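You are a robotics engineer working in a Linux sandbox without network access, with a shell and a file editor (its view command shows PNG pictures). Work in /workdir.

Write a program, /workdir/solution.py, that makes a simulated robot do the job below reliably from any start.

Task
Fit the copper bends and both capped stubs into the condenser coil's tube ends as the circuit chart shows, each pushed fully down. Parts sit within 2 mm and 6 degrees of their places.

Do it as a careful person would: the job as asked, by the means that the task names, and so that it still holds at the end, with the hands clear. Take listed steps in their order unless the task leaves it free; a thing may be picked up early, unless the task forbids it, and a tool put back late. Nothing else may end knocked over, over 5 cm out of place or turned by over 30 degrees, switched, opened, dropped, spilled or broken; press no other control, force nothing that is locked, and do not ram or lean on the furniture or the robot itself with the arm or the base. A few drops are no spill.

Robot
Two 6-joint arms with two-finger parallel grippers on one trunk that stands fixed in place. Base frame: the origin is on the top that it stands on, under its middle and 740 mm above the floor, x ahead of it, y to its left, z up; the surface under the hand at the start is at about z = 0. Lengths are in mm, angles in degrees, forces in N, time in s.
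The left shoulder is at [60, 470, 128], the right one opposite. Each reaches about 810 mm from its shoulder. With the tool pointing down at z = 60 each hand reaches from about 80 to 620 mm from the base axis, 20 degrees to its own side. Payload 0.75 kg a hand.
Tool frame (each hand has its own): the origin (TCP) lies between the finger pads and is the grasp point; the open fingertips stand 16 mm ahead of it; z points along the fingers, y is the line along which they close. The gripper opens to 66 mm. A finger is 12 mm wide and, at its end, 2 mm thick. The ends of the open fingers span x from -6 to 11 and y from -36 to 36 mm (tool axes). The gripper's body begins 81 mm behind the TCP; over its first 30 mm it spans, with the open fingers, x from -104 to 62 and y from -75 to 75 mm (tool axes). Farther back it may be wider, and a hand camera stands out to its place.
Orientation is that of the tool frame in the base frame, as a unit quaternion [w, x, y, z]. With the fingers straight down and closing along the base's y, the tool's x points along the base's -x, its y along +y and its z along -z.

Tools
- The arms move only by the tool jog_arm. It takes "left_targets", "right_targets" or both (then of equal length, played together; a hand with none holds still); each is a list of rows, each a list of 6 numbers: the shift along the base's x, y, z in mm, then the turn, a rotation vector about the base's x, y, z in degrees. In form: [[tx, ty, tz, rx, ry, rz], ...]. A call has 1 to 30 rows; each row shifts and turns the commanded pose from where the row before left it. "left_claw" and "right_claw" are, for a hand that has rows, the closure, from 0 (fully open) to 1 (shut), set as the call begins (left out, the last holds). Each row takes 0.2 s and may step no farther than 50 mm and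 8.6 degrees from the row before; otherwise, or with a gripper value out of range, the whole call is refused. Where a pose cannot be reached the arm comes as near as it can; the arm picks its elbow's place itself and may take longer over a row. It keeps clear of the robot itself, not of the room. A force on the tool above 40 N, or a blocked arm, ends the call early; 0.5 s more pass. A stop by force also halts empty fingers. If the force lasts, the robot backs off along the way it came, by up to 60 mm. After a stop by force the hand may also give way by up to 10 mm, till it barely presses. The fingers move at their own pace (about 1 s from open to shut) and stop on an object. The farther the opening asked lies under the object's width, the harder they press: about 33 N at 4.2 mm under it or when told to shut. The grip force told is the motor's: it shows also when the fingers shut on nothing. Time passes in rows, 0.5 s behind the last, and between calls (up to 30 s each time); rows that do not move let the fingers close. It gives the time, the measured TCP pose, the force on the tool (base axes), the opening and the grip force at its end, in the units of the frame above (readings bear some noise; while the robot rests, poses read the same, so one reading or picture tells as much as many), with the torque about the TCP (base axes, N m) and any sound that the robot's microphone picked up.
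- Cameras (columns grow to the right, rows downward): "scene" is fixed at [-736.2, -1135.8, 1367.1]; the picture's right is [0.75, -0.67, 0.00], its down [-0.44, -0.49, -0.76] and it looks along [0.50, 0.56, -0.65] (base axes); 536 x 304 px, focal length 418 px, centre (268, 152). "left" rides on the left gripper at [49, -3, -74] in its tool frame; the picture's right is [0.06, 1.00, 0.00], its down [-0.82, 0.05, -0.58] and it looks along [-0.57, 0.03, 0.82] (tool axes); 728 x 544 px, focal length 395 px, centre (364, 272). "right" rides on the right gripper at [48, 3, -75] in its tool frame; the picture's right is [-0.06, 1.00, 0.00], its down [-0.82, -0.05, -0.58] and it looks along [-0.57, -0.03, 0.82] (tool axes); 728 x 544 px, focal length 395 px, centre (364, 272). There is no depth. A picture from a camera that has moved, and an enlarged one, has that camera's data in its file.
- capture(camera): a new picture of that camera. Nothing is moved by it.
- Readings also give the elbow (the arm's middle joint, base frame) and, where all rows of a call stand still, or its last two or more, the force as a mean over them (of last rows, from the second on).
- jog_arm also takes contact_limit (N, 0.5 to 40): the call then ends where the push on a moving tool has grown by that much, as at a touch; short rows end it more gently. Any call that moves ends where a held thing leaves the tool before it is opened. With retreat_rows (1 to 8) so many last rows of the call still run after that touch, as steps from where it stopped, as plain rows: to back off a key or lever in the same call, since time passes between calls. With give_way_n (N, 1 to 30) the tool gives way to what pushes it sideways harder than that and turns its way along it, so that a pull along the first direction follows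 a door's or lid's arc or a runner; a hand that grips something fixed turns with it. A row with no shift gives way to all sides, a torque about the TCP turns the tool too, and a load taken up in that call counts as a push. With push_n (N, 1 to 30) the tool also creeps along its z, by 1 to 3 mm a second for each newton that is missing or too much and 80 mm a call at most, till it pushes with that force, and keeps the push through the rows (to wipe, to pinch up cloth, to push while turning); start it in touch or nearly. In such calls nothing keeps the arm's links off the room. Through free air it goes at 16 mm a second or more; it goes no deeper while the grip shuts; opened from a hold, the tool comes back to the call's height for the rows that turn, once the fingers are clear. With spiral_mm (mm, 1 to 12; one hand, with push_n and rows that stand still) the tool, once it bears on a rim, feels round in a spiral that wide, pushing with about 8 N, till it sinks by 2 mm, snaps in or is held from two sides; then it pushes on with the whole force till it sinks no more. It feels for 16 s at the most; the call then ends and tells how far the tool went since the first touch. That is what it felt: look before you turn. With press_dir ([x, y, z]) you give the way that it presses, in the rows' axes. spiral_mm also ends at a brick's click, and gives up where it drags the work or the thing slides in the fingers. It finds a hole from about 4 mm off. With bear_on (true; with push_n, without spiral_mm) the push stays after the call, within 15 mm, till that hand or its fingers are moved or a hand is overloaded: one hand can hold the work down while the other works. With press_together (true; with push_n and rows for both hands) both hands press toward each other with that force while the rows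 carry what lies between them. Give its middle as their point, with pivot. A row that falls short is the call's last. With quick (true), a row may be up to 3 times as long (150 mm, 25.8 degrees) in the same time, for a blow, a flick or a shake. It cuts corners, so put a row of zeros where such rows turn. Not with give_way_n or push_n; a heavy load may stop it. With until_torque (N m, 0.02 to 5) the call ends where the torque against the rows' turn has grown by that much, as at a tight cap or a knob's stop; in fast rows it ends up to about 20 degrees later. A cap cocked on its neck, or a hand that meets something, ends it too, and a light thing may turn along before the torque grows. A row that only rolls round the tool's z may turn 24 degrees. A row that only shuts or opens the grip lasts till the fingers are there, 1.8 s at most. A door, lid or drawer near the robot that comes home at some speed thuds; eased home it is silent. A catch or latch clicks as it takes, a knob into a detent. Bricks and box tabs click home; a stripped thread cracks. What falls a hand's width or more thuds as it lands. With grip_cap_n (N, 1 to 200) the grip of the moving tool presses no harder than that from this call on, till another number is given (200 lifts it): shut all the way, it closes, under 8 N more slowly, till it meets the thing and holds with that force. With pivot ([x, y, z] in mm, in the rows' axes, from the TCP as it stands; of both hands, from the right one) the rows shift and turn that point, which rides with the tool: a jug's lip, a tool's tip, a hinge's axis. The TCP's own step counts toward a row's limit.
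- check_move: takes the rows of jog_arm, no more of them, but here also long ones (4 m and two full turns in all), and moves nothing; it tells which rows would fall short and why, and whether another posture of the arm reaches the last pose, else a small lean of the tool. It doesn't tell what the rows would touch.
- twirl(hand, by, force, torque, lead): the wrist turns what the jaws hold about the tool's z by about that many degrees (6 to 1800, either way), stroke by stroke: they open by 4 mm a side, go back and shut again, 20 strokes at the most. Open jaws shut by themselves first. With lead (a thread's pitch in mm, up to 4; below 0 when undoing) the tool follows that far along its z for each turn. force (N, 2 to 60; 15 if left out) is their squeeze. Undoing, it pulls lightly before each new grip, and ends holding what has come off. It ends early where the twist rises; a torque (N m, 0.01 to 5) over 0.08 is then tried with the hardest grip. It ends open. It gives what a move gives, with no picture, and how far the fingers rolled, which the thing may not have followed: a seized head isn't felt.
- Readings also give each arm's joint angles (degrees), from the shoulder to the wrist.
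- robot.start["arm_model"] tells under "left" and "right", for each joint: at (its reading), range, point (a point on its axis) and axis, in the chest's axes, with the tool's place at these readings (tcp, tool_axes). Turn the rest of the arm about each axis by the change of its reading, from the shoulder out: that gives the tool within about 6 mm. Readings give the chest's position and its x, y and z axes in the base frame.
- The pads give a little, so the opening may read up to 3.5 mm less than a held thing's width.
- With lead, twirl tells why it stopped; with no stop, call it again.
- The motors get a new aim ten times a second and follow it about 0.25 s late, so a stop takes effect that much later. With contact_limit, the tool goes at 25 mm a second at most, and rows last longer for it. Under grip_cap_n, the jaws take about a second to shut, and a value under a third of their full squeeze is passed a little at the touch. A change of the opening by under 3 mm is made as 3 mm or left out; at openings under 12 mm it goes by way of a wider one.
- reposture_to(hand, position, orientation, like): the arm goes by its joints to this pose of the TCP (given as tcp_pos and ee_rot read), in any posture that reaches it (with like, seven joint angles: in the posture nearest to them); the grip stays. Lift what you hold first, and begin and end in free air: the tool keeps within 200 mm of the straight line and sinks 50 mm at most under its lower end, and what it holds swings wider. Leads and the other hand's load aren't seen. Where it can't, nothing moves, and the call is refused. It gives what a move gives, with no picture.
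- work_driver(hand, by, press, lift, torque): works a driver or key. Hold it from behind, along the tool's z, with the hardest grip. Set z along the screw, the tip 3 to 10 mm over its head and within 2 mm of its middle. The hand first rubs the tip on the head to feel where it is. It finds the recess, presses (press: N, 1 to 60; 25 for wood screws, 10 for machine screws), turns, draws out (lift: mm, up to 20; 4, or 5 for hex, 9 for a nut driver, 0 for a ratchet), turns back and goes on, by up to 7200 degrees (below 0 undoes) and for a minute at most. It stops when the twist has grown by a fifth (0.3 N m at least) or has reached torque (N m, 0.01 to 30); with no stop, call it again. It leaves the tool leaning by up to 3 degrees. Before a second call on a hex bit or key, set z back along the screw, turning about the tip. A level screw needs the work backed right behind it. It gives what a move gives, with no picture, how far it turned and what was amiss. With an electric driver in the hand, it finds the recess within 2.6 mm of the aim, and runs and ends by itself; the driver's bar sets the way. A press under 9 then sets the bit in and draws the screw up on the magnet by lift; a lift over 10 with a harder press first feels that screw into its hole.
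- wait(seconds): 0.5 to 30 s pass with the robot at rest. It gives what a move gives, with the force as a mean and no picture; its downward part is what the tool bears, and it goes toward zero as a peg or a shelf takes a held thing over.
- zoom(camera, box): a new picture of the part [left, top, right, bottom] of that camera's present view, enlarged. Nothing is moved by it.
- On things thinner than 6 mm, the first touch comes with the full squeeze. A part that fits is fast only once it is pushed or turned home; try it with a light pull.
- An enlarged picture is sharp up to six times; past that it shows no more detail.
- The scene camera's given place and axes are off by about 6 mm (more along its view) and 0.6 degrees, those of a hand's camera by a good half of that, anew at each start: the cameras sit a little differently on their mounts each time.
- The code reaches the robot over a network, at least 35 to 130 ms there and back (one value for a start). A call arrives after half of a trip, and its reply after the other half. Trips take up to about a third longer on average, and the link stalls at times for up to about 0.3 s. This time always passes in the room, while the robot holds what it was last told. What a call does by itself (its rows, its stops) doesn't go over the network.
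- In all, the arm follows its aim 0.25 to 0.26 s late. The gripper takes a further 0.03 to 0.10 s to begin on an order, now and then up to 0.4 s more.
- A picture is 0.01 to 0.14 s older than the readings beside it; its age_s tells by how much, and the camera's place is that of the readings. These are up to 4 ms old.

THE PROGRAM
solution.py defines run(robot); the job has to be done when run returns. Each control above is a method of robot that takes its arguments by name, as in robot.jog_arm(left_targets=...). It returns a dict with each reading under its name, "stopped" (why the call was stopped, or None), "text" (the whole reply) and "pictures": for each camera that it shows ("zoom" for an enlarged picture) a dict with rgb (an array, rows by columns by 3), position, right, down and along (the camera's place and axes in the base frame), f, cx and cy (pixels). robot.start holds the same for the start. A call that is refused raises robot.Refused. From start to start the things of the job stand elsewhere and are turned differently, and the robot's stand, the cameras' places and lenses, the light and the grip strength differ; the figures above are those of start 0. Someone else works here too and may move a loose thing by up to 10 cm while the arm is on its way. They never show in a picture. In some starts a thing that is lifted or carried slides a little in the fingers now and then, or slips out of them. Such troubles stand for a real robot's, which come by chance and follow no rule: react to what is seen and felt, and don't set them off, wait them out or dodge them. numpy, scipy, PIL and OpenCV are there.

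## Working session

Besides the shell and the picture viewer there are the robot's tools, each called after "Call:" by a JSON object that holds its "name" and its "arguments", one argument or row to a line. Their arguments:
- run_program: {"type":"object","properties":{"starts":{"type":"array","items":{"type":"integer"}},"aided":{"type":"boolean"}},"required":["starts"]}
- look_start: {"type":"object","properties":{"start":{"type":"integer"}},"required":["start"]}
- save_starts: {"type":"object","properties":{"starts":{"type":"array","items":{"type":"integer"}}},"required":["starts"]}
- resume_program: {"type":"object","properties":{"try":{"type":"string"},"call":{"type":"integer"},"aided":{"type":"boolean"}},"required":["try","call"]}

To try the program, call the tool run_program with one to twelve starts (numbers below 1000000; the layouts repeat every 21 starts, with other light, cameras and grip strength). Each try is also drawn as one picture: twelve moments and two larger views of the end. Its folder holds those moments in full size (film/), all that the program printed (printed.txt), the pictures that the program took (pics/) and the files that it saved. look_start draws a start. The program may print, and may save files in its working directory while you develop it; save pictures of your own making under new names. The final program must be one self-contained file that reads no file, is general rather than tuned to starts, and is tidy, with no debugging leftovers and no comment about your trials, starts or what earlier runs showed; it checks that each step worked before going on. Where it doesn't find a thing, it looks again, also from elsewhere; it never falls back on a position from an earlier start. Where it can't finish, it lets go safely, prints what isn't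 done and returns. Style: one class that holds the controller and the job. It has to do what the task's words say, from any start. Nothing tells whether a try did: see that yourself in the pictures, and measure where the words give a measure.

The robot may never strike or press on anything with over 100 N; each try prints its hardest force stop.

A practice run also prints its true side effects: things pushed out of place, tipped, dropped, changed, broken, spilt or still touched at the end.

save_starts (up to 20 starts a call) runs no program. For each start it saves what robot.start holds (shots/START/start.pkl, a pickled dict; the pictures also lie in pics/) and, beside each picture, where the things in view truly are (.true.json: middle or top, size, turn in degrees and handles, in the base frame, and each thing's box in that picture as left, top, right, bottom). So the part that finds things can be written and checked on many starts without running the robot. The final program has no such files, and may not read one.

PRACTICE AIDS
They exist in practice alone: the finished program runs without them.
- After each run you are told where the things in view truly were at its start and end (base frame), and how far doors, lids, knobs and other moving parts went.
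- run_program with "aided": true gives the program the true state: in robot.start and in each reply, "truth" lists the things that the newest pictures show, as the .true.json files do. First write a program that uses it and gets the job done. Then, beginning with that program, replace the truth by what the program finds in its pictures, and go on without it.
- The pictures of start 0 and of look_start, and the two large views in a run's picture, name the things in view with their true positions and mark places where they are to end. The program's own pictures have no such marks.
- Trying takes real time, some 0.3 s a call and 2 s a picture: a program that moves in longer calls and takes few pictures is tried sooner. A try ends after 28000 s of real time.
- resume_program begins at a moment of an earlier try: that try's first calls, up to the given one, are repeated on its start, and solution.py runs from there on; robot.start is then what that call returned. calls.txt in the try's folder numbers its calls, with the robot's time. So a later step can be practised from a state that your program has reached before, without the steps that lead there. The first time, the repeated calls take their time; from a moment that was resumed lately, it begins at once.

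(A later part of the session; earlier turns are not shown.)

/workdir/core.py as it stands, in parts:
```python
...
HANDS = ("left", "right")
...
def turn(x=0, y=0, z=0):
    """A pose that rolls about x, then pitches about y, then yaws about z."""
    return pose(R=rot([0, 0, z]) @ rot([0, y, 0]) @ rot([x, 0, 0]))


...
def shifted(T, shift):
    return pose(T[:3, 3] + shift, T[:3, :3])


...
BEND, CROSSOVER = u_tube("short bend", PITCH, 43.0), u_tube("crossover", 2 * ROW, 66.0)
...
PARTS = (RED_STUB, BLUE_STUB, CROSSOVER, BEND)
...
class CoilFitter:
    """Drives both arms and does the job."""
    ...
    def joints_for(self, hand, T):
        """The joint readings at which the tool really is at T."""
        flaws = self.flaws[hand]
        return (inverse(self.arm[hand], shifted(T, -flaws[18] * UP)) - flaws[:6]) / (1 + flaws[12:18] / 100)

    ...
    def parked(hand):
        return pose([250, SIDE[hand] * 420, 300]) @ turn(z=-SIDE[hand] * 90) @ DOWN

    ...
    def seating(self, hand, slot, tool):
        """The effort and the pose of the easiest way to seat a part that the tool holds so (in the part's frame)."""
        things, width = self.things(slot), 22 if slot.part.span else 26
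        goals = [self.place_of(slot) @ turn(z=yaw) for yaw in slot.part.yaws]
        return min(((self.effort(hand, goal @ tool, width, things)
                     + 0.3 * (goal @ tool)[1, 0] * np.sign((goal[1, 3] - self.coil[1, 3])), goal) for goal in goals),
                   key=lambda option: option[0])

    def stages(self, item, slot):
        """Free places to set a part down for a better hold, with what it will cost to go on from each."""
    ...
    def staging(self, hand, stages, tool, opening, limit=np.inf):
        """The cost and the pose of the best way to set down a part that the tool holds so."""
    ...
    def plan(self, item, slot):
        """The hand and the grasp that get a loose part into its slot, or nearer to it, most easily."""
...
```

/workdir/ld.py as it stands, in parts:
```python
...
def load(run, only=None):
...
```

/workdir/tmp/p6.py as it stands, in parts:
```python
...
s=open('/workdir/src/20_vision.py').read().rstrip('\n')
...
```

```bash
cd /workdir; cat src/40_core.py
```

```text
class CoilFitter:
    """Drives both arms and does the job."""

    def __init__(self, robot):
        self.robot = robot
        self.state = dict(robot.start)
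        chest = np.array(self.state["chest position"])
        self.arm = {h: arm_of(self.state["arm_model"][h], chest) for h in HANDS}
        self.mount = {h: inv(self.reading(h)) @ self.camera_of(self.state["pictures"][h]) for h in HANDS}
        self.lens = {h: self.lens_of(self.state["pictures"][h]) for h in HANDS}
        self.mount_shift = {h: np.zeros(3) for h in HANDS}
        self.play = {h: np.zeros(6) for h in HANDS}
        self.flaws = {h: np.zeros(len(ARM_SPREAD)) for h in HANDS}
        self.coil = self.coil_guess = pose([280, 0, COIL_TOP])
        self.doubt = np.diag(np.r_[ARM_SPREAD, ARM_SPREAD, COIL_SPREAD] ** 2)
        self.room = fixtures(self.coil)
        self.sightings, self.slots, self.loose = [], [], []
        self.barred = {h: [] for h in HANDS}
        self.held, self.out, self.not_found = None, None, 0
        self.dice = np.random.default_rng(0)

    # ------------------------------------------------------------ readings and calibration

    def call(self, name, **arguments):
        reply = getattr(self.robot, name)(**arguments)
        self.state.update({key: value for key, value in reply.items() if key != "pictures"})
        return reply

    @staticmethod
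    def camera_of(picture):
        u, _, v = np.linalg.svd(np.array([picture["right"], picture["down"], picture["along"]]).T)
        return pose(picture["position"], u @ v)

    @staticmethod
    def lens_of(picture):
        return {"f": picture["f"], "centre": np.array([picture["cx"], picture["cy"]]) - 0.5,
                "size": np.array(picture["rgb"].shape[1::-1])}

    def reading(self, hand):
        """The tool pose as the motors tell it."""
        w, x, y, z = self.state[hand + "_ee_rot"]
        return pose(self.state[hand + "_tcp_pos"], Rotation.from_quat([x, y, z, w]).as_matrix())

    def joints(self, hand):
        return inverse(self.arm[hand], self.reading(hand))

    def true_pose(self, hand, q, flaws=None):
        """Where the tool really is at these joint readings."""
        flaws = self.flaws[hand] if flaws is None else flaws
        return shifted(forward(self.arm[hand], q + flaws[:6] + flaws[12:18] * q / 100)[0], flaws[18] * UP)

    def tool(self, hand):
        return self.true_pose(hand, self.joints(hand))

    def joints_for(self, hand, T):
        """The joint readings at which the tool really is at T."""
        flaws = self.flaws[hand]
        return (inverse(self.arm[hand], shifted(T, -flaws[18] * UP)) - flaws[:6]) / (1 + flaws[12:18] / 100)

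    def eye(self, hand):
        """The hand camera's real pose in the tool frame."""
        return nudge(shifted(self.mount[hand], self.mount_shift[hand]), self.flaws[hand][6:12])

    def camera_model(self, hand, q):
        """The camera's pose at these joint readings, how it changes with each calibration value, and its scatter."""
        flaws = self.flaws[hand]
        tool, points, axes = forward(self.arm[hand], q + flaws[:6] + flaws[12:18] * q / 100)
        camera, R = tool @ self.eye(hand), tool[:3, :3]
        by_joint = np.vstack([np.radians(np.cross(axes, camera[:3, 3] - points)).T, axes.T])
        jacobian, at = np.zeros((6, len(self.doubt))), HANDS.index(hand) * len(flaws)
        jacobian[:, at:at + len(flaws)] = np.c_[by_joint, np.kron(np.eye(2), R), by_joint * q / 100, np.eye(6)[2]]
        jacobian[:2, -3:-1] = -np.eye(2)
        jacobian[:, -1] = -np.r_[np.radians(np.cross(UP, camera[:3, 3] - self.coil[:3, 3])), UP]
        scatter = by_joint @ by_joint.T * 0.06 ** 2 + np.diag([0.25] * 3 + [0.08] * 3) ** 2
        return shifted(camera, flaws[18] * UP), jacobian, scatter

    def calibrate(self):
        """Fits both arms' flaws and the coil's place to all sightings of the coil."""
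        prior = np.diag(1 / np.r_[ARM_SPREAD, ARM_SPREAD, COIL_SPREAD] ** 2)
        for _ in range(3):
            values = np.r_[self.flaws["left"], self.flaws["right"], gap(self.coil, self.coil_guess)[[0, 1, 5]]]
            normal, pull = prior.copy(), -prior @ values
            for seen in self.sightings:
                camera, jacobian, scatter = self.camera_model(seen.hand, seen.q)
                error, weight = gap(self.coil @ seen.camera, camera), np.linalg.inv(seen.noise + scatter)
                if len(self.sightings) > 8 and seen is not self.sightings[-1]:
                    weight /= 1 + error @ weight @ error / 30
                normal += jacobian.T @ weight @ jacobian
                pull += jacobian.T @ weight @ error
            self.doubt = np.linalg.inv(normal)
            values += self.doubt @ pull
            self.flaws = dict(zip(HANDS, values[:-3].reshape(2, -1)))
            self.coil = nudge(self.coil_guess, np.r_[values[-3:-1], 0, 0, 0, values[-1]])
        self.room = fixtures(self.coil)

    # ------------------------------------------------------------ moving

    def send(self, hand, rows, **options):
        """Sends rows to an arm. Tells whether all of them were carried out."""
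        try:
            reply = self.call("jog_arm", **{hand + "_targets": np.round(rows, 4).tolist()}, **options)
        except self.robot.Refused:
            return False
        if "out of reach" in reply["text"]:
            self.barred[hand].append(self.joints(hand))
            return False
        return not reply["stopped"]

    def jog(self, hand, path, rest=0):
        """Takes the joints along a path of readings, making up for their play. Tells whether nothing stopped them."""
        arm, before = self.arm[hand], self.joints(hand)
        aim, last, play, rows = before, before, self.play[hand], []
        for q in path:
            wanted = np.where(abs(q - last) > 0.04, np.sign(q - last) * JOINT_PLAY, play)
            following = aim + (q - last) + (wanted - play)
            row = gap(forward(arm, following)[0], forward(arm, aim)[0])
            pieces = 1 + int(max(np.linalg.norm(row[:3]) / 49, np.linalg.norm(row[3:]) / 8.4))
            rows += [row / pieces] * pieces
            aim, last, play = following, q, wanted
        rows += [np.zeros(6)] * rest
        if not all(self.send(hand, rows[at:at + 30]) for at in range(0, len(rows), 30)):
            self.play[hand] = np.zeros(6)
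            return False
        self.play[hand] = np.clip(self.play[hand] + aim - self.joints(hand), -JOINT_PLAY, JOINT_PLAY)
        return True

    def straight(self, hand, T, step=20):
        """Joint readings along the straight way from the tool's pose to T."""
        start = self.tool(hand)
        twist = gap(T, start)
        count = int(np.ceil(max(np.linalg.norm(twist[:3]) / step, np.linalg.norm(twist[3:]) / 6, 1e-3)))
        return [self.joints_for(hand, nudge(start, twist * k / count)) for k in range(1, count + 1)]

    def swing(self, hand, first, last, step=32):
        """Joint readings along the even way from one posture to another."""
        arm, count = self.arm[hand], 8
        ways = [forward(arm, first + (last - first) * k / count)[0] for k in range(count + 1)]
        steps = np.array([gap(b, a) for a, b in zip(ways, ways[1:])]) * count
        count = int(np.ceil(max(np.linalg.norm(steps[:, :3], axis=1).max() / step,
                                np.linalg.norm(steps[:, 3:], axis=1).max() / step * 4.6, 1e-3)))
        return [first + (last - first) * k / count for k in range(1, count + 1)]

    def easy(self, hand, q):
        """Whether the arm can take these joint readings with ease."""
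        low, high = self.arm[hand].limits.T
        return q[2] > 22 and q[4] > 20 and abs(q[3]) < 110 and (q > low + 6).all() and (q < high - 6).all()

    def posture(self, hand, T):
        """The joint readings for T if they are easy ones, else None."""
        q = self.joints_for(hand, T)
        return q if self.easy(hand, q) else None

    def things(self, skip=None):
        """The loose and the fitted parts as balls."""
        poses = [(item.part, item.pose) for item in self.loose if item is not skip]
        poses += [(slot.part, self.place_of(slot)) for slot in self.slots if slot.filled and slot is not skip]
        return np.concatenate([np.zeros((0, 4))] + [part_balls(*each) for each in poses])

    def arm_balls(self, hand, q, width):
        elbow, wrist = forward(self.arm[hand], q + self.flaws[hand][:6])[1][2:4]
        balls = moved(self.true_pose(hand, q), gripper_balls(width))
        return np.r_[balls, with_radius(np.linspace(elbow, wrist, 8), 36)]

    def own_room(self, hand, q):
        """How far the arm is from where the robot won't take it: near its upper arm, its base or the mast."""
        (tool, points, _), shoulder = forward(self.arm[hand], q), self.arm[hand].shoulder
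        balls = moved(tool, gripper_balls(66))
        to_base = np.maximum(np.linalg.norm(balls[:, :2] - shoulder[:2], axis=1) - 112, balls[:, 2] - 80)
        to_arm = np.minimum(rod_distance(balls[:, :3], shoulder, points[2], 78), to_base) - balls[:, 3]
        return min(to_arm.min(), rod_distance(np.linspace(points[2], points[3], 12), *MAST, 80).min())

    def clearance(self, hand, q, width, things, held=None):
        """The least distance between the arm at these joint readings, with what it holds, and anything else."""
        balls, own = self.arm_balls(hand, q, width), self.own_room(hand, q)
        if held is not None:
            balls = np.r_[balls, part_balls(held.part, self.true_pose(hand, q) @ held.pose)]
        height = balls[:, 2] - balls[:, 3]
        height += 4 * ((balls[:, 3] < 0.5) & (height > -0.5))
        return min(2 * own, height.min(), (distance_to(self.room, balls[:, :3], things, False) - balls[:, 3]).min())

    def way_out(self, hand, q, room):
        """Postures that lead from this one up into the open, each the roomiest of some small steps."""
        way = [q]
        for _ in range(9):
            steps = self.dice.normal([0, -2, 0, 0, 0, 0], [1.5, 2, 3.5, 3, 4, 4], (20, 6))
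            options = [q for q in way[-1] + steps if self.easy(hand, q)]
            way.append(max(options, default=way[-1],
                           key=lambda q: min(room(q), 50) + 0.3 * self.true_pose(hand, q)[2, 3]))
        return way[1:]

    def route(self, hand, goal, held):
        """Postures through which the arm can swing to the goal and stay clear of everything, or None."""
        start, width, other = self.joints(hand), int(self.state[hand + "_width"]), OTHER[hand]
        things = np.r_[self.things(held), self.arm_balls(other, self.joints(other), 66)[::3] + [0, 0, 0, 15]]

        def room(q):
            return self.clearance(hand, q, width, things, held)

        def clear(q):
            at = self.true_pose(hand, q)[:3, 3]
            return room(q) >= min([TRAVEL_ROOM] + [own - 2 + 0.1 * np.linalg.norm(at - T[:3, 3]) for T, own in ends])

        nodes, ends = [start, goal], [(self.true_pose(hand, q), room(q)) for q in (start, goal)]
        for (T, _), q in zip(ends, (start, goal)):
            inward = unit((self.arm[hand].shoulder - T[:3, 3]) * [1, 1, 0])
            nodes += [self.posture(hand, shifted(T, rise * UP + pull * inward))
                      for rise, pull in ((50, 0), (110, 0), (190, 0), (110, 70), (220, 110), (150, -80))]
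            nodes += [self.posture(hand, T @ pose(-90 * UP))]
            nodes += [np.r_[heading * SIDE[hand], -5, 85, 0, 100, q[5]] for heading in (-15, -50)]
        nodes = [q for q in nodes if q is not None]
        for _ in range(4):
            way = shortest_way(nodes, lambda first, last: all(map(clear, self.swing(hand, first, last, 14))))
            if way:
                return way
            nodes += self.way_out(hand, start, room) + self.way_out(hand, goal, room)
        return None

    def travel(self, hand, T, held=None):
        """Takes the tool to T by a free way, the other arm parked first. Tells whether it got there."""
        other, goal = OTHER[hand], self.joints_for(hand, T)
        if self.out == other:
            self.park(other)
        self.out = hand
        way = self.route(hand, goal, held)
        if way is None:
            self.barred[hand].append(goal)
            return False
        path, last = [], self.joints(hand)
        for q in way:
            path += self.swing(hand, last, q) + [q]
            last = q
        if not self.jog(hand, path, rest=1):
            return False
        miss = gap(self.tool(hand), T)
        return np.linalg.norm(miss[:3]) < 30 and np.linalg.norm(miss[3:]) < 10

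    @staticmethod
    def parked(hand):
        return pose([250, SIDE[hand] * 420, 300]) @ turn(z=-SIDE[hand] * 90) @ DOWN

    def park(self, hand):
        self.travel(hand, self.parked(hand))
        self.out = None

    def shift(self, hand, way):
        return self.jog(hand, self.straight(hand, shifted(self.tool(hand), way), 10), rest=1)

    def touching(self, hand):
        return self.state[hand + "_force"][2] > TOUCH

    def reach(self, hand, T, point, within, step=8):
        """Goes straight to T and corrects the pose till this point of the tool is so near its place, or is held up.

        Height counts less. Tells whether the point came near enough to go on."""
        for _ in range(5):
            if not self.jog(hand, self.straight(hand, T, step), rest=1):
                return False
            miss = (apply(self.tool(hand), point) - apply(T, point)) * [1, 1, 0.4]
            if np.linalg.norm(miss) < within or self.touching(hand):
                break
        return np.linalg.norm(miss) < within + 2

    def line_up(self, hand, T, point):
        """Lowers the tool to T in short steps that correct it sideways, so that the joints' play stays taken up."""
        going = self.reach(hand, shifted(T, 14 * UP), point, 2)
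        for _ in range(6):
            miss = apply(self.tool(hand), point) - apply(T, point)
            if not going or miss[2] < 2:
                break
            going = self.jog(hand, self.straight(hand, shifted(T, max(0, miss[2] - 4.5) * UP)), rest=1)
        return going and np.linalg.norm(miss[:2]) < 3

    def press(self, hand, force, sideways=np.zeros((8, 3))):
        """Lowers the tool till it pushes down with this force, while it makes these sideways steps."""
        self.send(hand, np.c_[sideways, 0 * sideways], push_n=force, press_dir=[0, 0, -1])
        self.play[hand] = np.zeros(6)

    def grip(self, hand, width):
        """Opens or shuts the fingers to this width."""
        self.send(hand, np.zeros((1, 6)), **{hand + "_claw": 1 - width / 66})

    # ------------------------------------------------------------ looking

    def look(self, hand, box=None):
        """A picture from a hand's camera, placed by the calibration."""
        if box is None:
            picture = self.call("capture", camera=hand)["pictures"][hand]
        else:
            picture = self.call("zoom", camera=hand, box=box)["pictures"]["zoom"]
        q = inverse(self.arm[hand], self.camera_of(picture) @ inv(self.mount[hand]))
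        view = Record(hand=hand, q=q, rgb=picture["rgb"], colours=colours(picture["rgb"]), **self.lens_of(picture),
                      camera=self.camera_model(hand, q)[0], eye=self.eye(hand), width=self.state[hand + "_width"])
        view.free = beside_fingers(view)
        return view

    def look_at(self, hand, points, border=20):
        """An enlarged picture that shows these points with so many mm around them."""
        view = Record(camera=self.tool(hand) @ self.eye(hand), **self.lens[hand])
        pixels, size = project(view, points), view.size
        half = np.ptp(pixels, axis=0) / 2 + border * view.f / max(depth(view, points).min(), 40)
        half = size / 2 * np.clip((2 * half / size).max(), 0.25, 0.9)
        middle = np.clip((pixels.max(0) + pixels.min(0)) / 2, half, size - half)
        return self.look(hand, [int(value) for value in np.r_[middle - half, middle + half]])

    def sight_fingers(self, hand, views):
        """Places the hand's camera by the open fingers, which stay dark in all of these views."""
        view = Record(camera=self.mount[hand], **self.lens[hand])
        self.mount_shift[hand] = camera_shift(view, np.max([v.colours[..., 0] for v in views], 0))

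    def match_grid(self, view, span):
        """Lays the grid of tube ends over the copper blobs of a view. Gives the coil's pose as seen, or None."""
        blobs, middles = blob_centres(copper_mask(view)), apply(self.coil, ENDS - 7 * UP)
        best, eye = (3, None), view.camera[:3, 3]
        if len(blobs) < 4:
            return None
        for rise in (-15, 0, 15):
            spots = on_level(view, blobs, middles[0, 2] + rise)[:, :2]
            for yaw in range(-9, 10, 3):
                T = nudge(self.coil, np.array([0, 0, rise, 0, 0, yaw]))
                grid = apply(T, ENDS - 7 * UP)
                for shift in (spots[:, None] - grid[:, :2]).reshape(-1, 2):
                    if (abs(shift) < span).all():
                        laid = grid + np.r_[shift, 0]
                        near = np.linalg.norm(laid[:, None, :2] - spots, axis=2).min(1)
                        shown = in_picture(view, laid, 20) & sample(view.free, project(view, laid))
                        score = np.exp(-0.5 * (near / 5) ** 2).sum() - (shown & (near > 14)).sum()
                        if score > best[0]:
                            best = (score, shifted(T, np.r_[shift, 0]))
        start, total = best[1], np.zeros(6)
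        if start is None:
            return None
        prior = np.diag(1 / np.array([15, 15, 15, 4, 4, 4]) ** 2)
        for scale in (4, 4, 4, 2, 2, 2):
            middles = apply(nudge(start, total, eye), ENDS - 7 * UP)
            pixels, size = project(view, middles), depth(view, middles)[:, None] / view.f
            errors = (blobs[np.linalg.norm(pixels[:, None] - blobs, axis=2).argmin(1)] - pixels) * size
            near = np.linalg.norm(errors, axis=1)
            weight = np.repeat((near < 12) * in_picture(view, middles, 15) / (1 + (near / scale) ** 2) / 2, 2)
            jacobian = np.array([((project(view, apply(nudge(start, total + d, eye), ENDS - 7 * UP)) - pixels)
                                  * size).ravel() / 0.01 for d in np.eye(6) * 0.01]).T
            total += np.linalg.solve(jacobian.T @ (jacobian * weight[:, None]) + prior,
                                     jacobian.T @ (weight * errors.ravel()) - prior @ total)
        return nudge(start, total, eye)

    def sight_coil(self, view, span=None, covers=(), ends=np.arange(20)):
        """Finds the coil in a view, places the view's camera by it and adds that to the calibration."""
        _, jacobian, scatter = self.camera_model(view.hand, view.q)
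        doubt = jacobian @ self.doubt @ jacobian.T + scatter
        start = self.coil if span is None else self.match_grid(view, span)
        if start is None:
            return False
        spread = np.linalg.inv(4 * doubt) if span is None else [10, 10, 10, 3, 3, 3]
        result = fit(view, lambda eye: coil_outline(eye, ends), start, spread, view.camera[:3, 3],
                     (3, 2, 1, 0.8), covers, lenient=False)
        if result is None or result.length < 45 or result.share < 0.5:
            return False
        camera = inv(result.pose) @ view.camera
        noise = np.linalg.inv(result.information + np.diag(1 / np.array([30, 30, 30, 10, 10, 10]) ** 2))
        error = gap(self.coil @ camera, view.camera)
        if error @ np.linalg.solve(doubt + noise, error) > 60:
            return False
        self.sightings.append(Record(hand=view.hand, q=view.q, camera=camera, noise=noise))
        self.calibrate()
        model = self.camera_model(view.hand, view.q)[0]
        view.camera = nudge(model, scatter @ np.linalg.solve(scatter + noise, gap(self.coil @ camera, model)))
        return True
```

```bash
cd /workdir; cat t37.py; cat e5.py; cat dev_base.py; cat lg.sh; cat sub.py; cat src/50_find.py
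```

```text
from ld import *
import time,sys
from scipy.spatial.transform import Rotation
vs,m=load('021_start113',[])
def fresh():
    me=CoilFitter.__new__(CoilFitter); me.__dict__.update(vars(m)); me.barred={h:[] for h in HANDS}; me.loose=[]
    me.slots=[Record(part=[p for p in PARTS if p.name==s.part.name][0],ends=s.ends,filled=False,down=False) for s in m.slots]
    me.Q={h:me.joints_for(h,me.parked(h)) for h in HANDS}; me.joints=lambda h:me.Q[h]; me.state={'left_width':66,'right_width':66}
    return me
if __name__=='__main__':
    rng=np.random.default_rng(int(sys.argv[1])); fails=0; n=0
    for trial in range(int(sys.argv[2])):
        me=fresh(); k=rng.integers(0,8)
        for s in me.slots[:k]: s.filled=True
        slot=me.slots[k]
        behind=trial%2
        p=np.array([rng.uniform(320,420),rng.uniform(-330,330),0]) if behind else np.array([rng.uniform(-80,330),rng.uniform(-470,470),0])
        T=turn(z=rng.uniform(0,360)) if rng.random()<.75 else shifted(lying(rng.uniform(0,360)),TUBE*UP); T=shifted(T,p)
        if distance_to(me.room,apply(T,BEND.line),floor=False).min()<TUBE+3: continue
        item=Record(part=BEND,pose=T,failures=0,staged=False,quality=1); me.loose=[item]
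        c,way=me.plan(item,slot); n+=1
        tag=f"{trial} k{k} {p[:2].round()} {'stand' if T[2,2]>.5 else 'lie'}"
        if way is None: print(tag,'NO PLAN'); continue
        h=way.hand; me.state[h+'_width']=way.grasp.opening; t=time.time()
        r1=me.route(h,me.joints_for(h,T@way.grasp.tool@pose(-HOVER*UP)),None)
        G=gripping_pose(item,way.grasp)[0]; held=Record(hand=h,item=item,part=BEND,pose=inv(G)@T,grasp=way.grasp); me.loose=[]
        me.Q[h]=me.joints_for(h,shifted(G,HOVER*UP)); me.state[h+'_width']=way.grasp.width
        goal=me.seating(h,slot,inv(held.pose))[1] if way.direct else me.staging(h,me.stages(item,slot),inv(held.pose),way.grasp.opening)[1]
        t=time.time(); r2=goal is not None and me.route(h,me.joints_for(h,shifted(goal,HOVER*UP)@inv(held.pose)),held); t=time.time()-t
        if not r1 or not r2 or t>3: print(tag,h,round(c,1),way.direct,'in',bool(r1),'out',bool(r2),f'{t:.1f}s',flush=True)
    print(n,'cases')
def show(part,T): return f"{part.name[:5]}{middle_of(part,T).round(1).tolist()}y{np.degrees(np.arctan2(T[1,0],T[0,0])):.0f}t{angle_between(T[:3,2],UP):.0f}"
def r1(a): return np.round(a,1).tolist()
_fit=fit
def fit(view,outline,T,*a,**k):
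    r=_fit(view,outline,T,*a,**k); view.fits=getattr(view,'fits',[])+[r and (int(r.length),round(float(r.share),2))]; return r
class Exp(Dev):
    def call(self,name,**kw):
        r=super().call(name,**kw)
        if 'out of reach' in r['text']: self.note(' OUT OF REACH',[l for l in r['text'].split('\n') if 'out of reach' in l])
        return r
    def fits(self):
        f=getattr(self.views[-1],'fits',[]); g=sorted([x for x in f if x],key=lambda x:-x[0]*x[1]); return f"v{self.views[-1].n} n{len(f)} {f[:1]} best{g[:1]}"
    def truth(self,near):
        return ' '.join(f"TRUE{t['centre']}y{t['yaw']:.0f}t{t['tilt']}" for t in self.state.get('truth') or [] if np.linalg.norm(np.array(t['centre'])-near)<30)
    def note(self,*a): say(self.n,f"{self.state['time_s']:.0f}s",*a)
    def mark(self,part,T): self.views[-1].parts=[(part.name,T)]
    def get_bearings(self):
        r=super().get_bearings(); self.note('bearings',r,len(self.sightings),r1(self.coil[:3,3]),r1(self.flaws['left'][:12]),r1(self.flaws['right'][:12])); return r
    def survey(self,*a):
        super().survey(*a); self.note('survey missing',self.missing(),' '.join(show(i.part,i.pose) for i in self.loose))
    def inspect(self,item,hands):
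        r=super().inspect(item,hands); self.mark(item.part,item.pose); self.note('inspect',r,show(item.part,item.pose),self.fits(),self.truth(middle_of(item.part,item.pose))); return r
    def plan(self,item,slot):
        t=time.time(); c,p=super().plan(item,slot); self.note('plan',slot.ends,round(c,1),p and f"{p.hand} g{p.grasp.cost:.1f} w{p.grasp.width:.0f} direct={p.direct}",f'{time.time()-t:.0f}s'); return c,p
    def pick(self,item,hand,grasp):
        r=super().pick(item,hand,grasp); self.mark(item.part,item.pose); self.note('pick',r,show(item.part,item.pose),self.fits(),'w',self.state[hand+'_width'],r and r1(gap(self.held.pose,inv(grasp.tool)))); return r
    def see_hold(self):
        held=self.held; b=held.pose; r=super().see_hold(); T=self.tool(held.hand)@held.pose; self.mark(held.part,T); self.note(' hold',r,r1(gap(held.pose,b)),self.fits(),show(held.part,T),self.truth(middle_of(held.part,T))); return r
    def travel(self,hand,T,held=None):
        r=super().travel(hand,T,held)
        if not r: self.note(' TRAVEL FAILED',hand,r1(T[:3,3]),r1(gap(self.tool(hand),T)))
        return r
    def reach(self,hand,T,point,*a):
        r=super().reach(hand,T,point,*a)
        if not r: self.note(' REACH FAILED',hand,r1(T[:3,3]),r1(gap(self.tool(hand),T)))
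        return r
    def sight_coil(self,view,*a,**k):
        r=super().sight_coil(view,*a,**k)
        if not r: self.note(' coil',r,getattr(view,'fits',None))
        return r
    def push_in(self,goal):
        self.goal=goal; self.tr=[r1(apply(self.tool(self.held.hand),self.held.pose[:3,3])-goal[:3,3])]; r=super().push_in(goal); self.note(' push',r,*self.tr); self.goal=None; return r
    def press(self,hand,force,*a,**k):
        P=self.held.pose[:3,3] if self.held else [FINGER_MIDDLE,0,FINGERTIP]; b=apply(self.tool(hand),P); super().press(hand,force,*a,**k); e=apply(self.tool(hand),P)
        if getattr(self,'goal',None) is not None: self.tr.append(f"{force}N{r1(e-self.goal[:3,3])}F{self.state[hand+'_force'][2]:.0f}")
        elif getattr(self,'hp',None) is not None: self.hp.append(f"{force}N{r1(e-self.top)}F{self.state[hand+'_force'][2]:.0f}")
        else: self.note(' press',force,'from',r1(b),'to',r1(e),'F',self.state[hand+'_force'],'w',self.state[hand+'_width'])
    def put_down(self,slot):
        item=self.held.item; super().put_down(slot); self.note('put_down',show(item.part,item.pose))
    def insert(self,slot):
        r=super().insert(slot); self.note('insert',r,slot.ends); return r
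    def look_for_dropped(self,slot):
        self.note('DROPPED at',r1((self.tool(self.held.hand)@self.held.pose)[:3,3])); super().look_for_dropped(slot); self.note('after drop missing',self.missing())
    def standing_proud(self,hand,slot):
        r=super().standing_proud(hand,slot); self.mark(slot.part,self.place_of(slot)); self.note(' proud',round(r,2),self.fits(),self.truth(middle_of(slot.part,self.place_of(slot)))); return r
    def main(self): self.do_job(); self.note('END',[s.ends for s in self.slots if not s.down])
    def press_home(self,slot):
        self.hp=[]; c=middle_of(slot.part,self.place_of(slot)); self.top=self.place_of(slot)[:3,3]+slot.part.height*UP; r=super().press_home(slot); self.note(' home',r,*self.hp); self.hp=None; return r
    def read_chart(self):
        r=super().read_chart(); self.note('chart',r,[s.ends for s in self.slots]); return r
    def update_parts(self,view):
        b=list(self.loose); super().update_parts(view)
        for i in b:
            if not any(i is o for o in self.loose): self.note(' REMOVED',show(i.part,i.pose),self.truth(middle_of(i.part,i.pose)))
        for i in self.loose:
            if not any(i is o for o in b) and (self.n>70 or not self.truth(middle_of(i.part,i.pose))): self.note(' ADDED',show(i.part,i.pose),round(i.quality,2),self.truth(middle_of(i.part,i.pose)))
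    def line_up(self,hand,T,point):
        r=super().line_up(hand,T,point)
        if not r: self.note(' LINEUP FAILED',hand,r1(gap(self.tool(hand),T)))
        return r

import pickle, time, sys, traceback, builtins
np.set_printoptions(precision=2, suppress=True, linewidth=220)
_LOG = []
def say(*a):
    s = ' '.join(str(x) for x in a); _LOG.append(s)
class Dev(CoilFitter):
    def __init__(self, robot):
        self.n = 0; self.views = []; self.calls = []; self.start_truth = robot.start.get('truth')
        super().__init__(robot)
    def call(self, name, **kw):
        try: r = super().call(name, **kw)
        except self.robot.Refused as e: say(self.n,'REFUSED',name,e); raise
        self.n += 1
        self.calls.append((name, kw, {k: v for k, v in r.items() if k not in ('pictures', 'truth')}))
        if r.get('stopped'): say(self.n, 'STOP', r['stopped'][:150])
        return r
    def look(self, hand, *a, **k):
        v = super().look(hand, *a, **k); v.n = self.n; v.state = {k: x for k, x in self.state.items() if k not in ('pictures', 'arm_model', 'text')}
        self.views.append(v)
        if len(self.views)>12:
            for k in ('rgb','colours','free'): vars(self.views[-13]).pop(k,None)
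        return v
    def save(self):
        vs = []
        for v in self.views:
            d = {k: x for k, x in vars(v).items() if k not in ('rgb', 'colours', 'free', 'fit')}
            vs.append(d)
        keep = {k: x for k, x in vars(self).items() if k not in ('robot', 'views', 'state')}
        keep['state'] = {k: x for k, x in self.state.items() if k != 'pictures'}
        pickle.dump(dict(views=vs, me=keep), open('dev.pkl', 'wb'))
        open('log.txt', 'w').write('\n'.join(_LOG) + '\n')
def run(robot):
    me = Exp(robot)
    try: me.main()
    except Exception: say(traceback.format_exc()); print(traceback.format_exc()[-700:])
    me.save()
#!/bin/bash
# unusual lines of logs
for r in "$@"; do echo "== $r"; grep -v -E ' hold True| inspect True| pick True| proud -?[01]\.| plan .*direct=True| insert True| home True| chart True| bearings True|push True [^N]*5N[^N]*10N[^N]*$| press 3 |coil False' runs/$r/log.txt | sed -E 's/(survey missing [0-9]+).*/\1/' | cut -c1-${W:-170}; done
def sub(f,a,b,n=1):
    f='/workdir/src/'+[x for x in __import__('os').listdir('/workdir/src') if x.startswith(str(f).zfill(2))][0]
    s=open(f).read(); assert a in s,(f,a); open(f,'w').write(s.replace(a,b,n))
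def cut(f,a,b,new):
    f='/workdir/src/'+[x for x in __import__('os').listdir('/workdir/src') if x.startswith(str(f).zfill(2))][0]
    s=open(f).read(); i=s.index(a); j=s.index(b,i+1) if b else len(s); open(f,'w').write(s[:i]+new+s[j:])
    # ------------------------------------------------------------ finding the parts

    def unobstructed(self, eye, points, margin=0):
        """Which points can be seen from the eye with no fixture in the way, or within so many degrees of it."""
        steps = np.arange(12, 220, 14)
        way = points[:, None] + unit(eye - points)[:, None] * steps[:, None]
        room = distance_to(self.room, way.reshape(-1, 3)).reshape(len(points), -1)
        return (room > np.radians(margin) * steps).all(1)

    def shows(self, view, points):
        """Which points are in plain view, and not behind something dark such as an arm."""
        pixels = project(view, points)
        return (in_picture(view, points) & sample(view.free, pixels) & (sample(view.colours[..., 0], pixels) > 48)
                & self.unobstructed(view.camera[:3, 3], points))

    def evidence(self, view):
        """For each colour of the parts, a picture that is 1 where it shows, -1 where not, and 0 where that is open."""
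        _, red_blue, red_green, warm = view.colours.transpose(2, 0, 1)
        red, size = (warm > 0.2) & (red_blue < 1.25 * red_green), 2 * int(view.f / 220) + 1
        masks = {"copper": (warm > COPPER) & ~red, "red": red, "blue": (warm < BLUE) & (red_blue < -38)}
        images = {colour: view.free * (2 * cv2.morphologyEx(mask.astype(np.float32), cv2.MORPH_CLOSE,
                                                            np.ones((size, size), np.uint8)) - 1)
                  for colour, mask in masks.items()}
        fixed = [("copper", (-27, -192, -END_HEIGHT), (27, 192, 1)), ("blue", (-46, 205, -COIL_TOP), (46, 265, -100)),
                 ("blue", (-46, -265, -COIL_TOP), (46, -205, -100))]
        for colour, low, high in fixed:
            points = apply(self.coil, box_points(low, high, 20))
            points = points[depth(view, points) > 15]
            if len(points) > 2:
                cv2.fillConvexPoly(images[colour], cv2.convexHull(project(view, points).astype(np.int32)), 0)
        for slot in self.slots:
            if slot.filled:
                self.blank(view, slot.part, self.place_of(slot), images)
        return images

    @staticmethod
    def blank(view, part, T, images):
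        """Wipes a part out of the pictures of evidence."""
        line = apply(T, part.line)
        if depth(view, line).min() > 15:
            thickness = int(2.8 * part.radii.max() * view.f / depth(view, line).mean())
            for image in images.values():
                cv2.polylines(image, [project(view, line).astype(np.int32)], False, 0, max(1, thickness))

    def on_floor(self, spot):
        """The point under a spot on the table or tray."""
        local = apply(inv(self.coil), spot)
        return np.r_[spot[:2], TRAY_TOP * (abs(local[0] + 140) < 50 and 30 < abs(local[1]) < 310)]

    def detect(self, view, part, images):
        """The loose parts of one kind that a view shows, with rough poses. They are wiped out of the evidence."""
        found, marks = [], images[part.colour[-1]]
        count, labels = cv2.connectedComponents((marks > 0).astype(np.uint8))
        for label in np.flatnonzero(np.bincount(labels.ravel()) > 40)[1:]:
            for _ in range(3):
                rows, columns = np.nonzero((labels == label) & (marks > 0))
                if len(rows) < 40:
                    break
                spot = on_level(view, [columns.mean(), rows.mean()], 0.6 * part.height)
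                area = len(rows) * (depth(view, spot) / view.f) ** 2
                if not (-300 < spot[0] < 520 and abs(spot[1]) < 640 and depth(view, spot) < 560
                        and angle_between(view.camera[:3, 3] - spot, UP) < 52
                        and max(120, 25 * (part.span - 30)) < area < (4000 if part.span else 900)):
                    break
                score, T = match_shape(view, images, part, self.on_floor(spot), part.resting)[0]
                if score < 0.6 or distance_to(self.room, np.array([[*middle_of(part, T)[:2], 28]]))[0] < 3:
                    break
                found.append(Record(part=part, pose=T, quality=score * min(1, 250 / depth(view, spot)), failures=0,
                                    staged=False))
                self.blank(view, part, T, images)
        return found

    def update_parts(self, view):
        """Brings the list of loose parts in line with a view."""
        images = self.evidence(view)
        coloured = np.max(list(images.values()), 0) >= 0
        for part in PARTS:
            found = self.detect(view, part, images)
            for item in [item for item in self.loose if item.part is part]:
                line = apply(item.pose, part.line[part.line[:, 2] > 13][::3])
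                shown = self.shows(view, line) & (depth(view, line) < 480)
                matches = sample(coloured, project(view, line))[shown].mean() if shown.any() else 1
                near = [new for new in found
                        if np.linalg.norm((middle_of(part, new.pose) - middle_of(part, item.pose))[:2]) < 20]
                if near:
                    found = without(found, near[0])
                    if near[0].quality > item.quality or matches < 0.5:
                        item.pose, item.quality = near[0].pose, near[0].quality
                elif shown.mean() > 0.5 and matches < 0.25:
                    self.loose = without(self.loose, item)
                elif part is not BEND:
                    self.blank(view, part, item.pose, images)
            self.loose += found

    def missing(self):
        """How many of the parts still to be fitted aren't on the list of loose ones."""
        return sum(max(0, sum(slot.part is part and not slot.filled for slot in self.slots)
                       - sum(item.part is part for item in self.loose)) for part in PARTS)

    def survey(self, looks=8):
        """Looks over the table, each time from where most of what is unseen shows, till all parts are found."""
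        cells = np.stack(np.meshgrid(np.arange(-140, 440, 30), np.arange(-555, 560, 30), 25.0), -1).reshape(-1, 3)
        cells = cells[distance_to(self.room, cells) > 4]
        weights = 1 / (1 + (np.hypot((cells[:, 0] - 120) / 170, cells[:, 1] / 430)) ** 6)
        options, things = [], self.things()
        for hand, x, y, yaw in itertools.product(HANDS, (20, 130, 240, 340), (40, 160, 280, 400), range(0, 360, 60)):
            T = pose([x, y * SIDE[hand], 250] + self.dice.uniform(-20, 20, 3)) @ turn(y=15, z=yaw) @ DOWN
            q = self.posture(hand, T)
            if q is not None and self.clearance(hand, q, 66, things) > TRAVEL_ROOM:
                view = Record(**self.lens[hand], camera=T @ self.eye(hand), eye=self.eye(hand), width=54)
                seen = in_picture(view, cells, 30) & (unit(view.camera[:3, 3] - cells)[:, 2] > 0.68)
                if seen.any():
                    seen[seen] = self.unobstructed(view.camera[:3, 3], cells[seen]) & ~by_fingers(view, cells[seen])
                options.append(Record(hand=hand, tool=T, seen=seen))
        for _ in range(looks):
            if not self.missing() or not options:
                return
            best = max(options, key=lambda option: weights[option.seen].sum() * (1 + 0.5 * (option.hand == self.out)))
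            options = without(options, best)
            self.grip(best.hand, 66)
            if self.travel(best.hand, best.tool):
                self.update_parts(self.look(best.hand))
                weights[best.seen] *= 0.15

    def look_over(self, hand, points, face=UP):
        """Takes a hand to a new place from which these points and this face show well, and brings the list in line."""
        things, start, options = self.things(), self.joints(hand), []
        for height, lean, yaw in itertools.product((115, 165, 215), (0, 15, 30, -15), range(0, 360, 30)):
            T = pose(points.mean(0)) @ turn(y=lean, z=yaw) @ DOWN @ pose([0.32 * height - 10, 0, -height])
            q = self.posture(hand, T)
            if q is not None:
                eye, way = (T @ self.eye(hand))[:3, 3], np.linalg.norm((q - start) * [1, 1, 1, 1, 1, 0.4])
                edge_on = max(0, 0.35 - abs(face @ unit(eye - points.mean(0))))
                covered = 1 - self.unobstructed(eye, points, 4).mean()
                options.append((way + 100 * (way < 8) + height / 2 + abs(lean) + 300 * (edge_on + covered)
                                + self.dice.uniform(0, 25), q, T))
        for _, q, T in sorted(options, key=lambda option: option[0]):
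            if (self.clearance(hand, q, 66, things) > 15
                    and self.unobstructed((T @ self.eye(hand))[:3, 3], points).mean() > 0.9):
                self.grip(hand, 66)
                if not self.travel(hand, T):
                    return False
                self.update_parts(self.look(hand))
                return True
        return False

    def refine(self, view, part, T, spread, reaches=(3, 2, 1.2, 0.7), covers=()):
        """Fits a loose part's outline. If it comes out near the table, it is drawn there along the line of sight."""
        result = fit(view, lambda eye: part_outline(eye, part), T, spread, middle_of(part, T), reaches, covers)
        if result is not None and -6 < underside(part, result.pose) < 3.5:
            sight = unit(view.camera[:3, 3] - middle_of(part, result.pose))
            result.pose = shifted(result.pose, -0.6 * underside(part, result.pose) * sight / max(sight[2], 0.6))
        return result

    def locate(self, view, item):
        """Tries the likeliest ways a loose part may rest on an enlarged view of it. Gives the best fit, or None."""
        part, covers, tried, results = item.part, self.things(item), [], []
        guesses = match_shape(view, self.evidence(view), part, self.on_floor(middle_of(part, item.pose)), part.resting)
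        for score, T in guesses:
            alike = [other for other in tried if abs(other[2, 2] - T[2, 2]) < 0.5]
            if (score > guesses[0][0] - 0.2 and len(alike) < 4
                    and all(angle_between(T[:3, 2], other[:3, 2]) > 12 for other in alike)):
                tried.append(T)
                spread = [5, 5, 4, 8, 8, 8] if part.span or T[2, 2] < 0.99 else [5, 5, 0.7, 1, 1, 1]
                results.append(self.refine(view, part, T, spread, (5, 4, 3, 2, 1.2, 0.7), covers))
        return best_of(results)

    def inspect(self, item, hands):
        """Looks at a loose part from near by and finds its exact pose."""
        part = item.part
        points = apply(item.pose, part.line[part.line[:, 2] > 10][::4])
        hand = next((hand for hand in hands if self.look_over(hand, points, item.pose[:3, 1])), None)
        if hand is None or not any(other is item for other in self.loose):
            return False
        best = self.locate(self.look_at(hand, apply(item.pose, part.line)), item)
        if best is None or best.length < 40:
            item.quality *= 0.5
            if item.quality < 0.15:
                self.loose = without(self.loose, item)
            return False
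        item.pose, item.quality = best.pose, 1 + best.share
        return True
```

```bash
cd /workdir; W=230 ./lg.sh 024_start205 | head -70; cat ld.py; ls runs/023_start205; grep -n -i -E "stop|force" runs/023_start205/calls.txt | head
```

```text
== 024_start205
48 114s survey missing 0
173 326s plan (13, 4) 25.5 left g4.0 w13 direct=False 3s
193 368s put_down short[31.2, 170.3, 6.4]y90t90
197 372s plan (13, 4) 9.6 left g2.5 w51 direct=False 3s
203 390s  REACH FAILED left [33.8, 171.4, 15.3] [3.3, -5.7, 6.4, 1.4, 0.4, 2.9]
205 393s pick False short[33.5, 171.4, 7.4]y89t93 v201 n1 [(211, 0.97)] best[(211, 0.97)] w 65.5 False
209 397s plan (13, 4) 10.2 left g2.5 w51 direct=False 3s
216 410s  REACH FAILED left [33.7, 171.3, 15.2] [1.2, -4.4, 7.1, -0.1, -0.0, 1.4]
218 413s pick False short[33.4, 171.3, 7.3]y89t93 v212 n1 [(208, 0.94)] best[(208, 0.94)] w 65.5 False
222 416s plan (13, 4) 11.1 left g2.5 w51 direct=False 3s
241 450s put_down short[8.1, 169.5, 21.8]y60t1
256 477s insert False (13, 4)
265 493s put_down short[9.8, 174.5, 21.5]y-0t0
268 498s  ADDED blue [138.4, 228.7, 17.8]y132t90 0.79 
307 564s  REMOVED blue [138.4, 228.7, 17.8]y132t90 
474 833s  LINEUP FAILED right [-1.8, -2.9, -2.0, -0.3, 0.1, 0.3]
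574 1001s END []
import pickle, glob, os, cv2, numpy as np
from core import *
from mont import mont
np.set_printoptions(precision=2, suppress=True, linewidth=200)
def load(run, only=None):
    d=pickle.load(open(f'runs/{run}/dev.pkl','rb'))
    fs=sorted(f for f in glob.glob(f'runs/{run}/pics/*.png') if not os.path.basename(f).startswith('000'))
    fs.sort(key=lambda f:int(os.path.basename(f).split('_')[0]))
    fs=fs[-len(d['views']):] if len(fs)>len(d['views']) else fs
    vs=[]
    for k,(v,f) in enumerate(zip(d['views'],fs)):
        v=Record(**v); v.file=f; v.id=int(os.path.basename(f).split('_')[0])
        if (only is None or k in only) and not hasattr(v,'scene'):
            v.rgb=cv2.imread(f)[...,::-1].copy(); v.colours=colours(v.rgb)
            v.size=np.array(v.rgb.shape[1::-1]); v.free=beside_fingers(v)
        vs.append(v)
    return vs, Record(**d['me'])
def draw(v, pts, col=(0,255,0), im=None, k=1, r=1):
    im=cv2.resize(v.rgb[...,::-1],None,fx=k,fy=k,interpolation=cv2.INTER_CUBIC) if im is None else im
    for p in (project(v,pts) if pts.shape[1]==3 else pts):
        p=(p+.5)*k-.5
        if abs(p).max()<1e4: cv2.circle(im,(int(p[0]*16),int(p[1]*16)),int(r*16),col,-1,cv2.LINE_AA,4)
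    return im
def rect(v,T,ext,k=10):
    """picture warped onto the xz-plane of T"""
    x,z=np.meshgrid(np.arange(ext[0],ext[1],1/k),np.arange(ext[3],ext[2],-1/k))
    p=project(v,apply(T,np.stack([x,0*x,z],-1))).astype(np.float32)
    im=cv2.remap(v.rgb[...,::-1].copy(),p[...,0],p[...,1],cv2.INTER_CUBIC)
    for a in range(int(np.ceil(ext[0]/10))*10,ext[1],10): cv2.line(im,(int((a-ext[0])*k),0),(int((a-ext[0])*k),im.shape[0]),(0,255,255),1)
    for a in range(int(np.ceil(ext[2]/10))*10,ext[3],10): cv2.line(im,(0,int((ext[3]-a)*k)),(im.shape[1],int((ext[3]-a)*k)),(0,255,255),1)
    return im
calls.txt
film
film.png
pics
printed.txt
solution.py
```

```bash
cd /workdir; cat runs/023_start205/printed.txt | sort | uniq -c; head -5 runs/023_start205/calls.txt | cut -c1-250; grep -c . runs/023_start205/calls.txt; grep -i -n -E "stopp|force" runs/023_start205/calls.txt | cut -c1-200 | head; grep -E "plan|pick|put_down|insert|chart|bearings" runs/024_start205/log.txt | cut -c1-170
cat > t41.py <<'E'
from ld import *
import time
vs,m=load('024_start205',[])
def fresh():
    me=CoilFitter.__new__(CoilFitter); me.__dict__.update(vars(m)); me.barred={h:[] for h in HANDS}; me.loose=[]
    me.slots=[Record(part=[p for p in PARTS if p.name==s.part.name][0],ends=s.ends,filled=True,down=False) for s in m.slots]
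    me.Q={h:me.joints_for(h,me.parked(h)) for h in HANDS}; me.joints=lambda h:me.Q[h]; me.state={'left_width':66,'right_width':66}
    return me
if __name__=='__main__':
    me=fresh(); print([s.ends for s in me.slots], m.barred)
    slot=[s for s in me.slots if s.ends==(18,9)][0]; slot.filled=False
    for h in HANDS: print(h,[round(me.seating(h,slot,g.tool)[0],1) for g in BEND.grasps if g.cost<.5])
    for yaw in (0,60,90):
        item=Record(part=BEND,pose=shifted(turn(z=yaw),[8,174,0]),failures=0,staged=False,quality=1); me.loose=[item]
        t=time.time(); c,way=me.plan(item,slot); print(c,way.hand,way.direct,way.grasp.cost,time.time()-t)
        if not way.direct:
            me.loose=[]; c,P=me.staging(way.hand,me.stages(item,slot),way.grasp.tool,way.grasp.opening); print(c,P[:3,3])
E
python3 t41.py
```

```text
     20 No short bend was taken up; looking again.
      1 Not done: the short bend at back 9 and front 10 isn't fitted.
1 3.2 s jog_arm
2 6.5 s jog_arm
3 6.7 s capture
4 10.8 s jog_arm
5 10.9 s capture
1342
27 62s bearings True 10 [284.3, -47.2, 137.0] [-0.3, 0.9, -0.6, 1.9, 0.5, -2.9, -0.1, -0.3, -0.2, -0.1, -0.1, 0.0] [-0.1, 0.1, -0.3, 1.0, -1.3, 2.4, -0.0, 0.5, -0.0, -0.0
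31 68s chart True [(10, 1), (11, 12), (2, 3), (13, 4), (5, 15), (16, 17), (7, 8), (18, 9), (14, 6), (0,), (19,)]
53 126s plan (10, 1) 0.3 left g0.0 w13 direct=True 0s
63 141s pick True short[29.4, 152.9, 22.7]y-108t1 v56 n1 [(115, 0.99)] best[(115, 0.99)] w 10.1 [0.3, -0.0, -0.1, 0.1, -0.1, 0.2]
79 165s insert True (10, 1)
95 190s plan (11, 12) 1.3 left g0.6 w13 direct=True 0s
103 205s pick True short[-34.3, 101.4, 22.8]y55t1 v98 n1 [(117, 1.0)] best[(117, 1.0)] w 9.8 [1.7, -0.1, -0.5, 0.2, 0.3, -0.1]
115 224s insert True (11, 12)
133 254s plan (2, 3) 0.8 right g0.0 w13 direct=True 0s
143 273s pick True short[57.9, -69.1, 21.4]y-83t0 v136 n1 [(112, 0.98)] best[(112, 0.98)] w 11.2 [0.3, 0.0, -1.3, -0.1, 0.3, -0.1]
156 290s insert True (2, 3)
173 326s plan (13, 4) 25.5 left g4.0 w13 direct=False 3s
183 351s pick True short[185.8, -63.2, 7.3]y158t92 v177 n1 [(174, 0.94)] best[(174, 0.94)] w 12.9 [-0.8, -0.1, -0.2, -0.2, 0.1, 0.2]
193 368s put_down short[31.2, 170.3, 6.4]y90t90
197 372s plan (13, 4) 9.6 left g2.5 w51 direct=False 3s
205 393s pick False short[33.5, 171.4, 7.4]y89t93 v201 n1 [(211, 0.97)] best[(211, 0.97)] w 65.5 False
209 397s plan (13, 4) 10.2 left g2.5 w51 direct=False 3s
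218 413s pick False short[33.4, 171.3, 7.3]y89t93 v212 n1 [(208, 0.94)] best[(208, 0.94)] w 65.5 False
222 416s plan (13, 4) 11.1 left g2.5 w51 direct=False 3s
232 432s pick True short[34.0, 171.6, 7.3]y89t94 v225 n1 [(211, 0.97)] best[(211, 0.97)] w 49.3 [-1.3, 0.0, 0.4, -0.3, -0.3, 0.2]
241 450s put_down short[8.1, 169.5, 21.8]y60t1
245 455s plan (13, 4) 3.7 left g0.0 w13 direct=True 1s
253 471s pick True short[11.6, 169.3, 22.7]y59t1 v248 n1 [(116, 0.99)] best[(116, 0.99)] w 9.4 [-0.9, 0.1, -1.1, -0.2, -0.0, 0.3]
256 477s insert False (13, 4)
265 493s put_down short[9.8, 174.5, 21.5]y-0t0
269 498s plan (13, 4) 2.7 left g1.4 w13 direct=True 0s
276 511s pick True short[10.1, 175.2, 22.8]y0t1 v272 n1 [(125, 0.98)] best[(125, 0.98)] w 10.5 [0.5, 0.1, -0.6, -0.2, 0.5, 0.2]
293 538s insert True (13, 4)
308 564s plan (5, 15) 0.3 right g0.0 w13 direct=True 0s
317 579s pick True short[123.4, -157.3, 30.9]y-140t1 v311 n1 [(114, 0.98)] best[(114, 0.98)] w 11.2 [-0.2, 0.2, -0.2, -0.4, 0.2, 0.2]
331 599s insert True (5, 15)
345 622s plan (16, 17) 0.5 right g0.0 w13 direct=True 0s
352 634s pick True short[133.9, -233.6, 31.9]y72t0 v348 n1 [(112, 0.99)] best[(112, 0.99)] w 10.8 [-0.6, -0.1, -2.3, 0.3, -0.1, 0.2]
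366 657s insert True (16, 17)
381 685s plan (7, 8) 0.8 right g0.0 w13 direct=True 0s
392 701s pick True short[5.2, -240.0, 21.4]y32t1 v384 n1 [(117, 0.99)] best[(117, 0.99)] w 11.5 [-0.6, 0.1, 0.7, -0.4, 0.1, -0.2]
405 721s insert True (7, 8)
420 744s plan (18, 9) 2.9 right g2.0 w13 direct=True 0s
428 759s pick True short[202.9, -418.9, 21.9]y70t0 v423 n1 [(132, 0.98)] best[(132, 0.98)] w 10.1 [0.9, 0.0, -1.2, -0.2, 0.3, -0.4]
443 783s insert True (18, 9)
458 808s plan (14, 6) 0.7 right g0.0 w13 direct=True 0s
467 823s pick True cross[169.1, -304.3, 43.2]y90t1 v461 n1 [(143, 0.98)] best[(143, 0.98)] w 9.4 [0.1, -0.3, -1.3, 0.4, -0.1, 0.4]
486 847s insert True (14, 6)
502 875s plan (0,) 0.2 left g0.0 w16 direct=True 0s
509 887s pick True blue [124.6, 212.8, 42.7]y-0t16 v505 n1 [(97, 0.84)] best[(97, 0.84)] w 14.0 [-0.2, 0.4, -3.7, -0.6, 0.5, -0.1]
524 913s insert True (0,)
540 940s plan (19,) 0.2 right g0.0 w16 direct=True 0s
547 952s pick True red s[120.4, -307.6, 43.0]y0t1 v543 n1 [(97, 0.9)] best[(97, 0.9)] w 14.0 [0.0, 0.0, -1.9, 0.0, 0.2, 0.3]
561 977s insert True (19,)
[(10, 1), (11, 12), (2, 3), (13, 4), (5, 15), (16, 17), (7, 8), (18, 9), (14, 6), (0,), (19,)] {'left': [], 'right': []}
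left [np.float64(inf), np.float64(inf)]
right [np.float64(inf), np.float64(inf)]
14.485147863137998 left False 0.0 29.660653352737427
14.0 [  9.9  172.43   0.  ]
14.485147863137998 left False 0.0 30.763186931610107
14.0 [  9.9  172.43   0.  ]
5.178612026162952 right True 2.0285714285714285 0.47477054595947266
```

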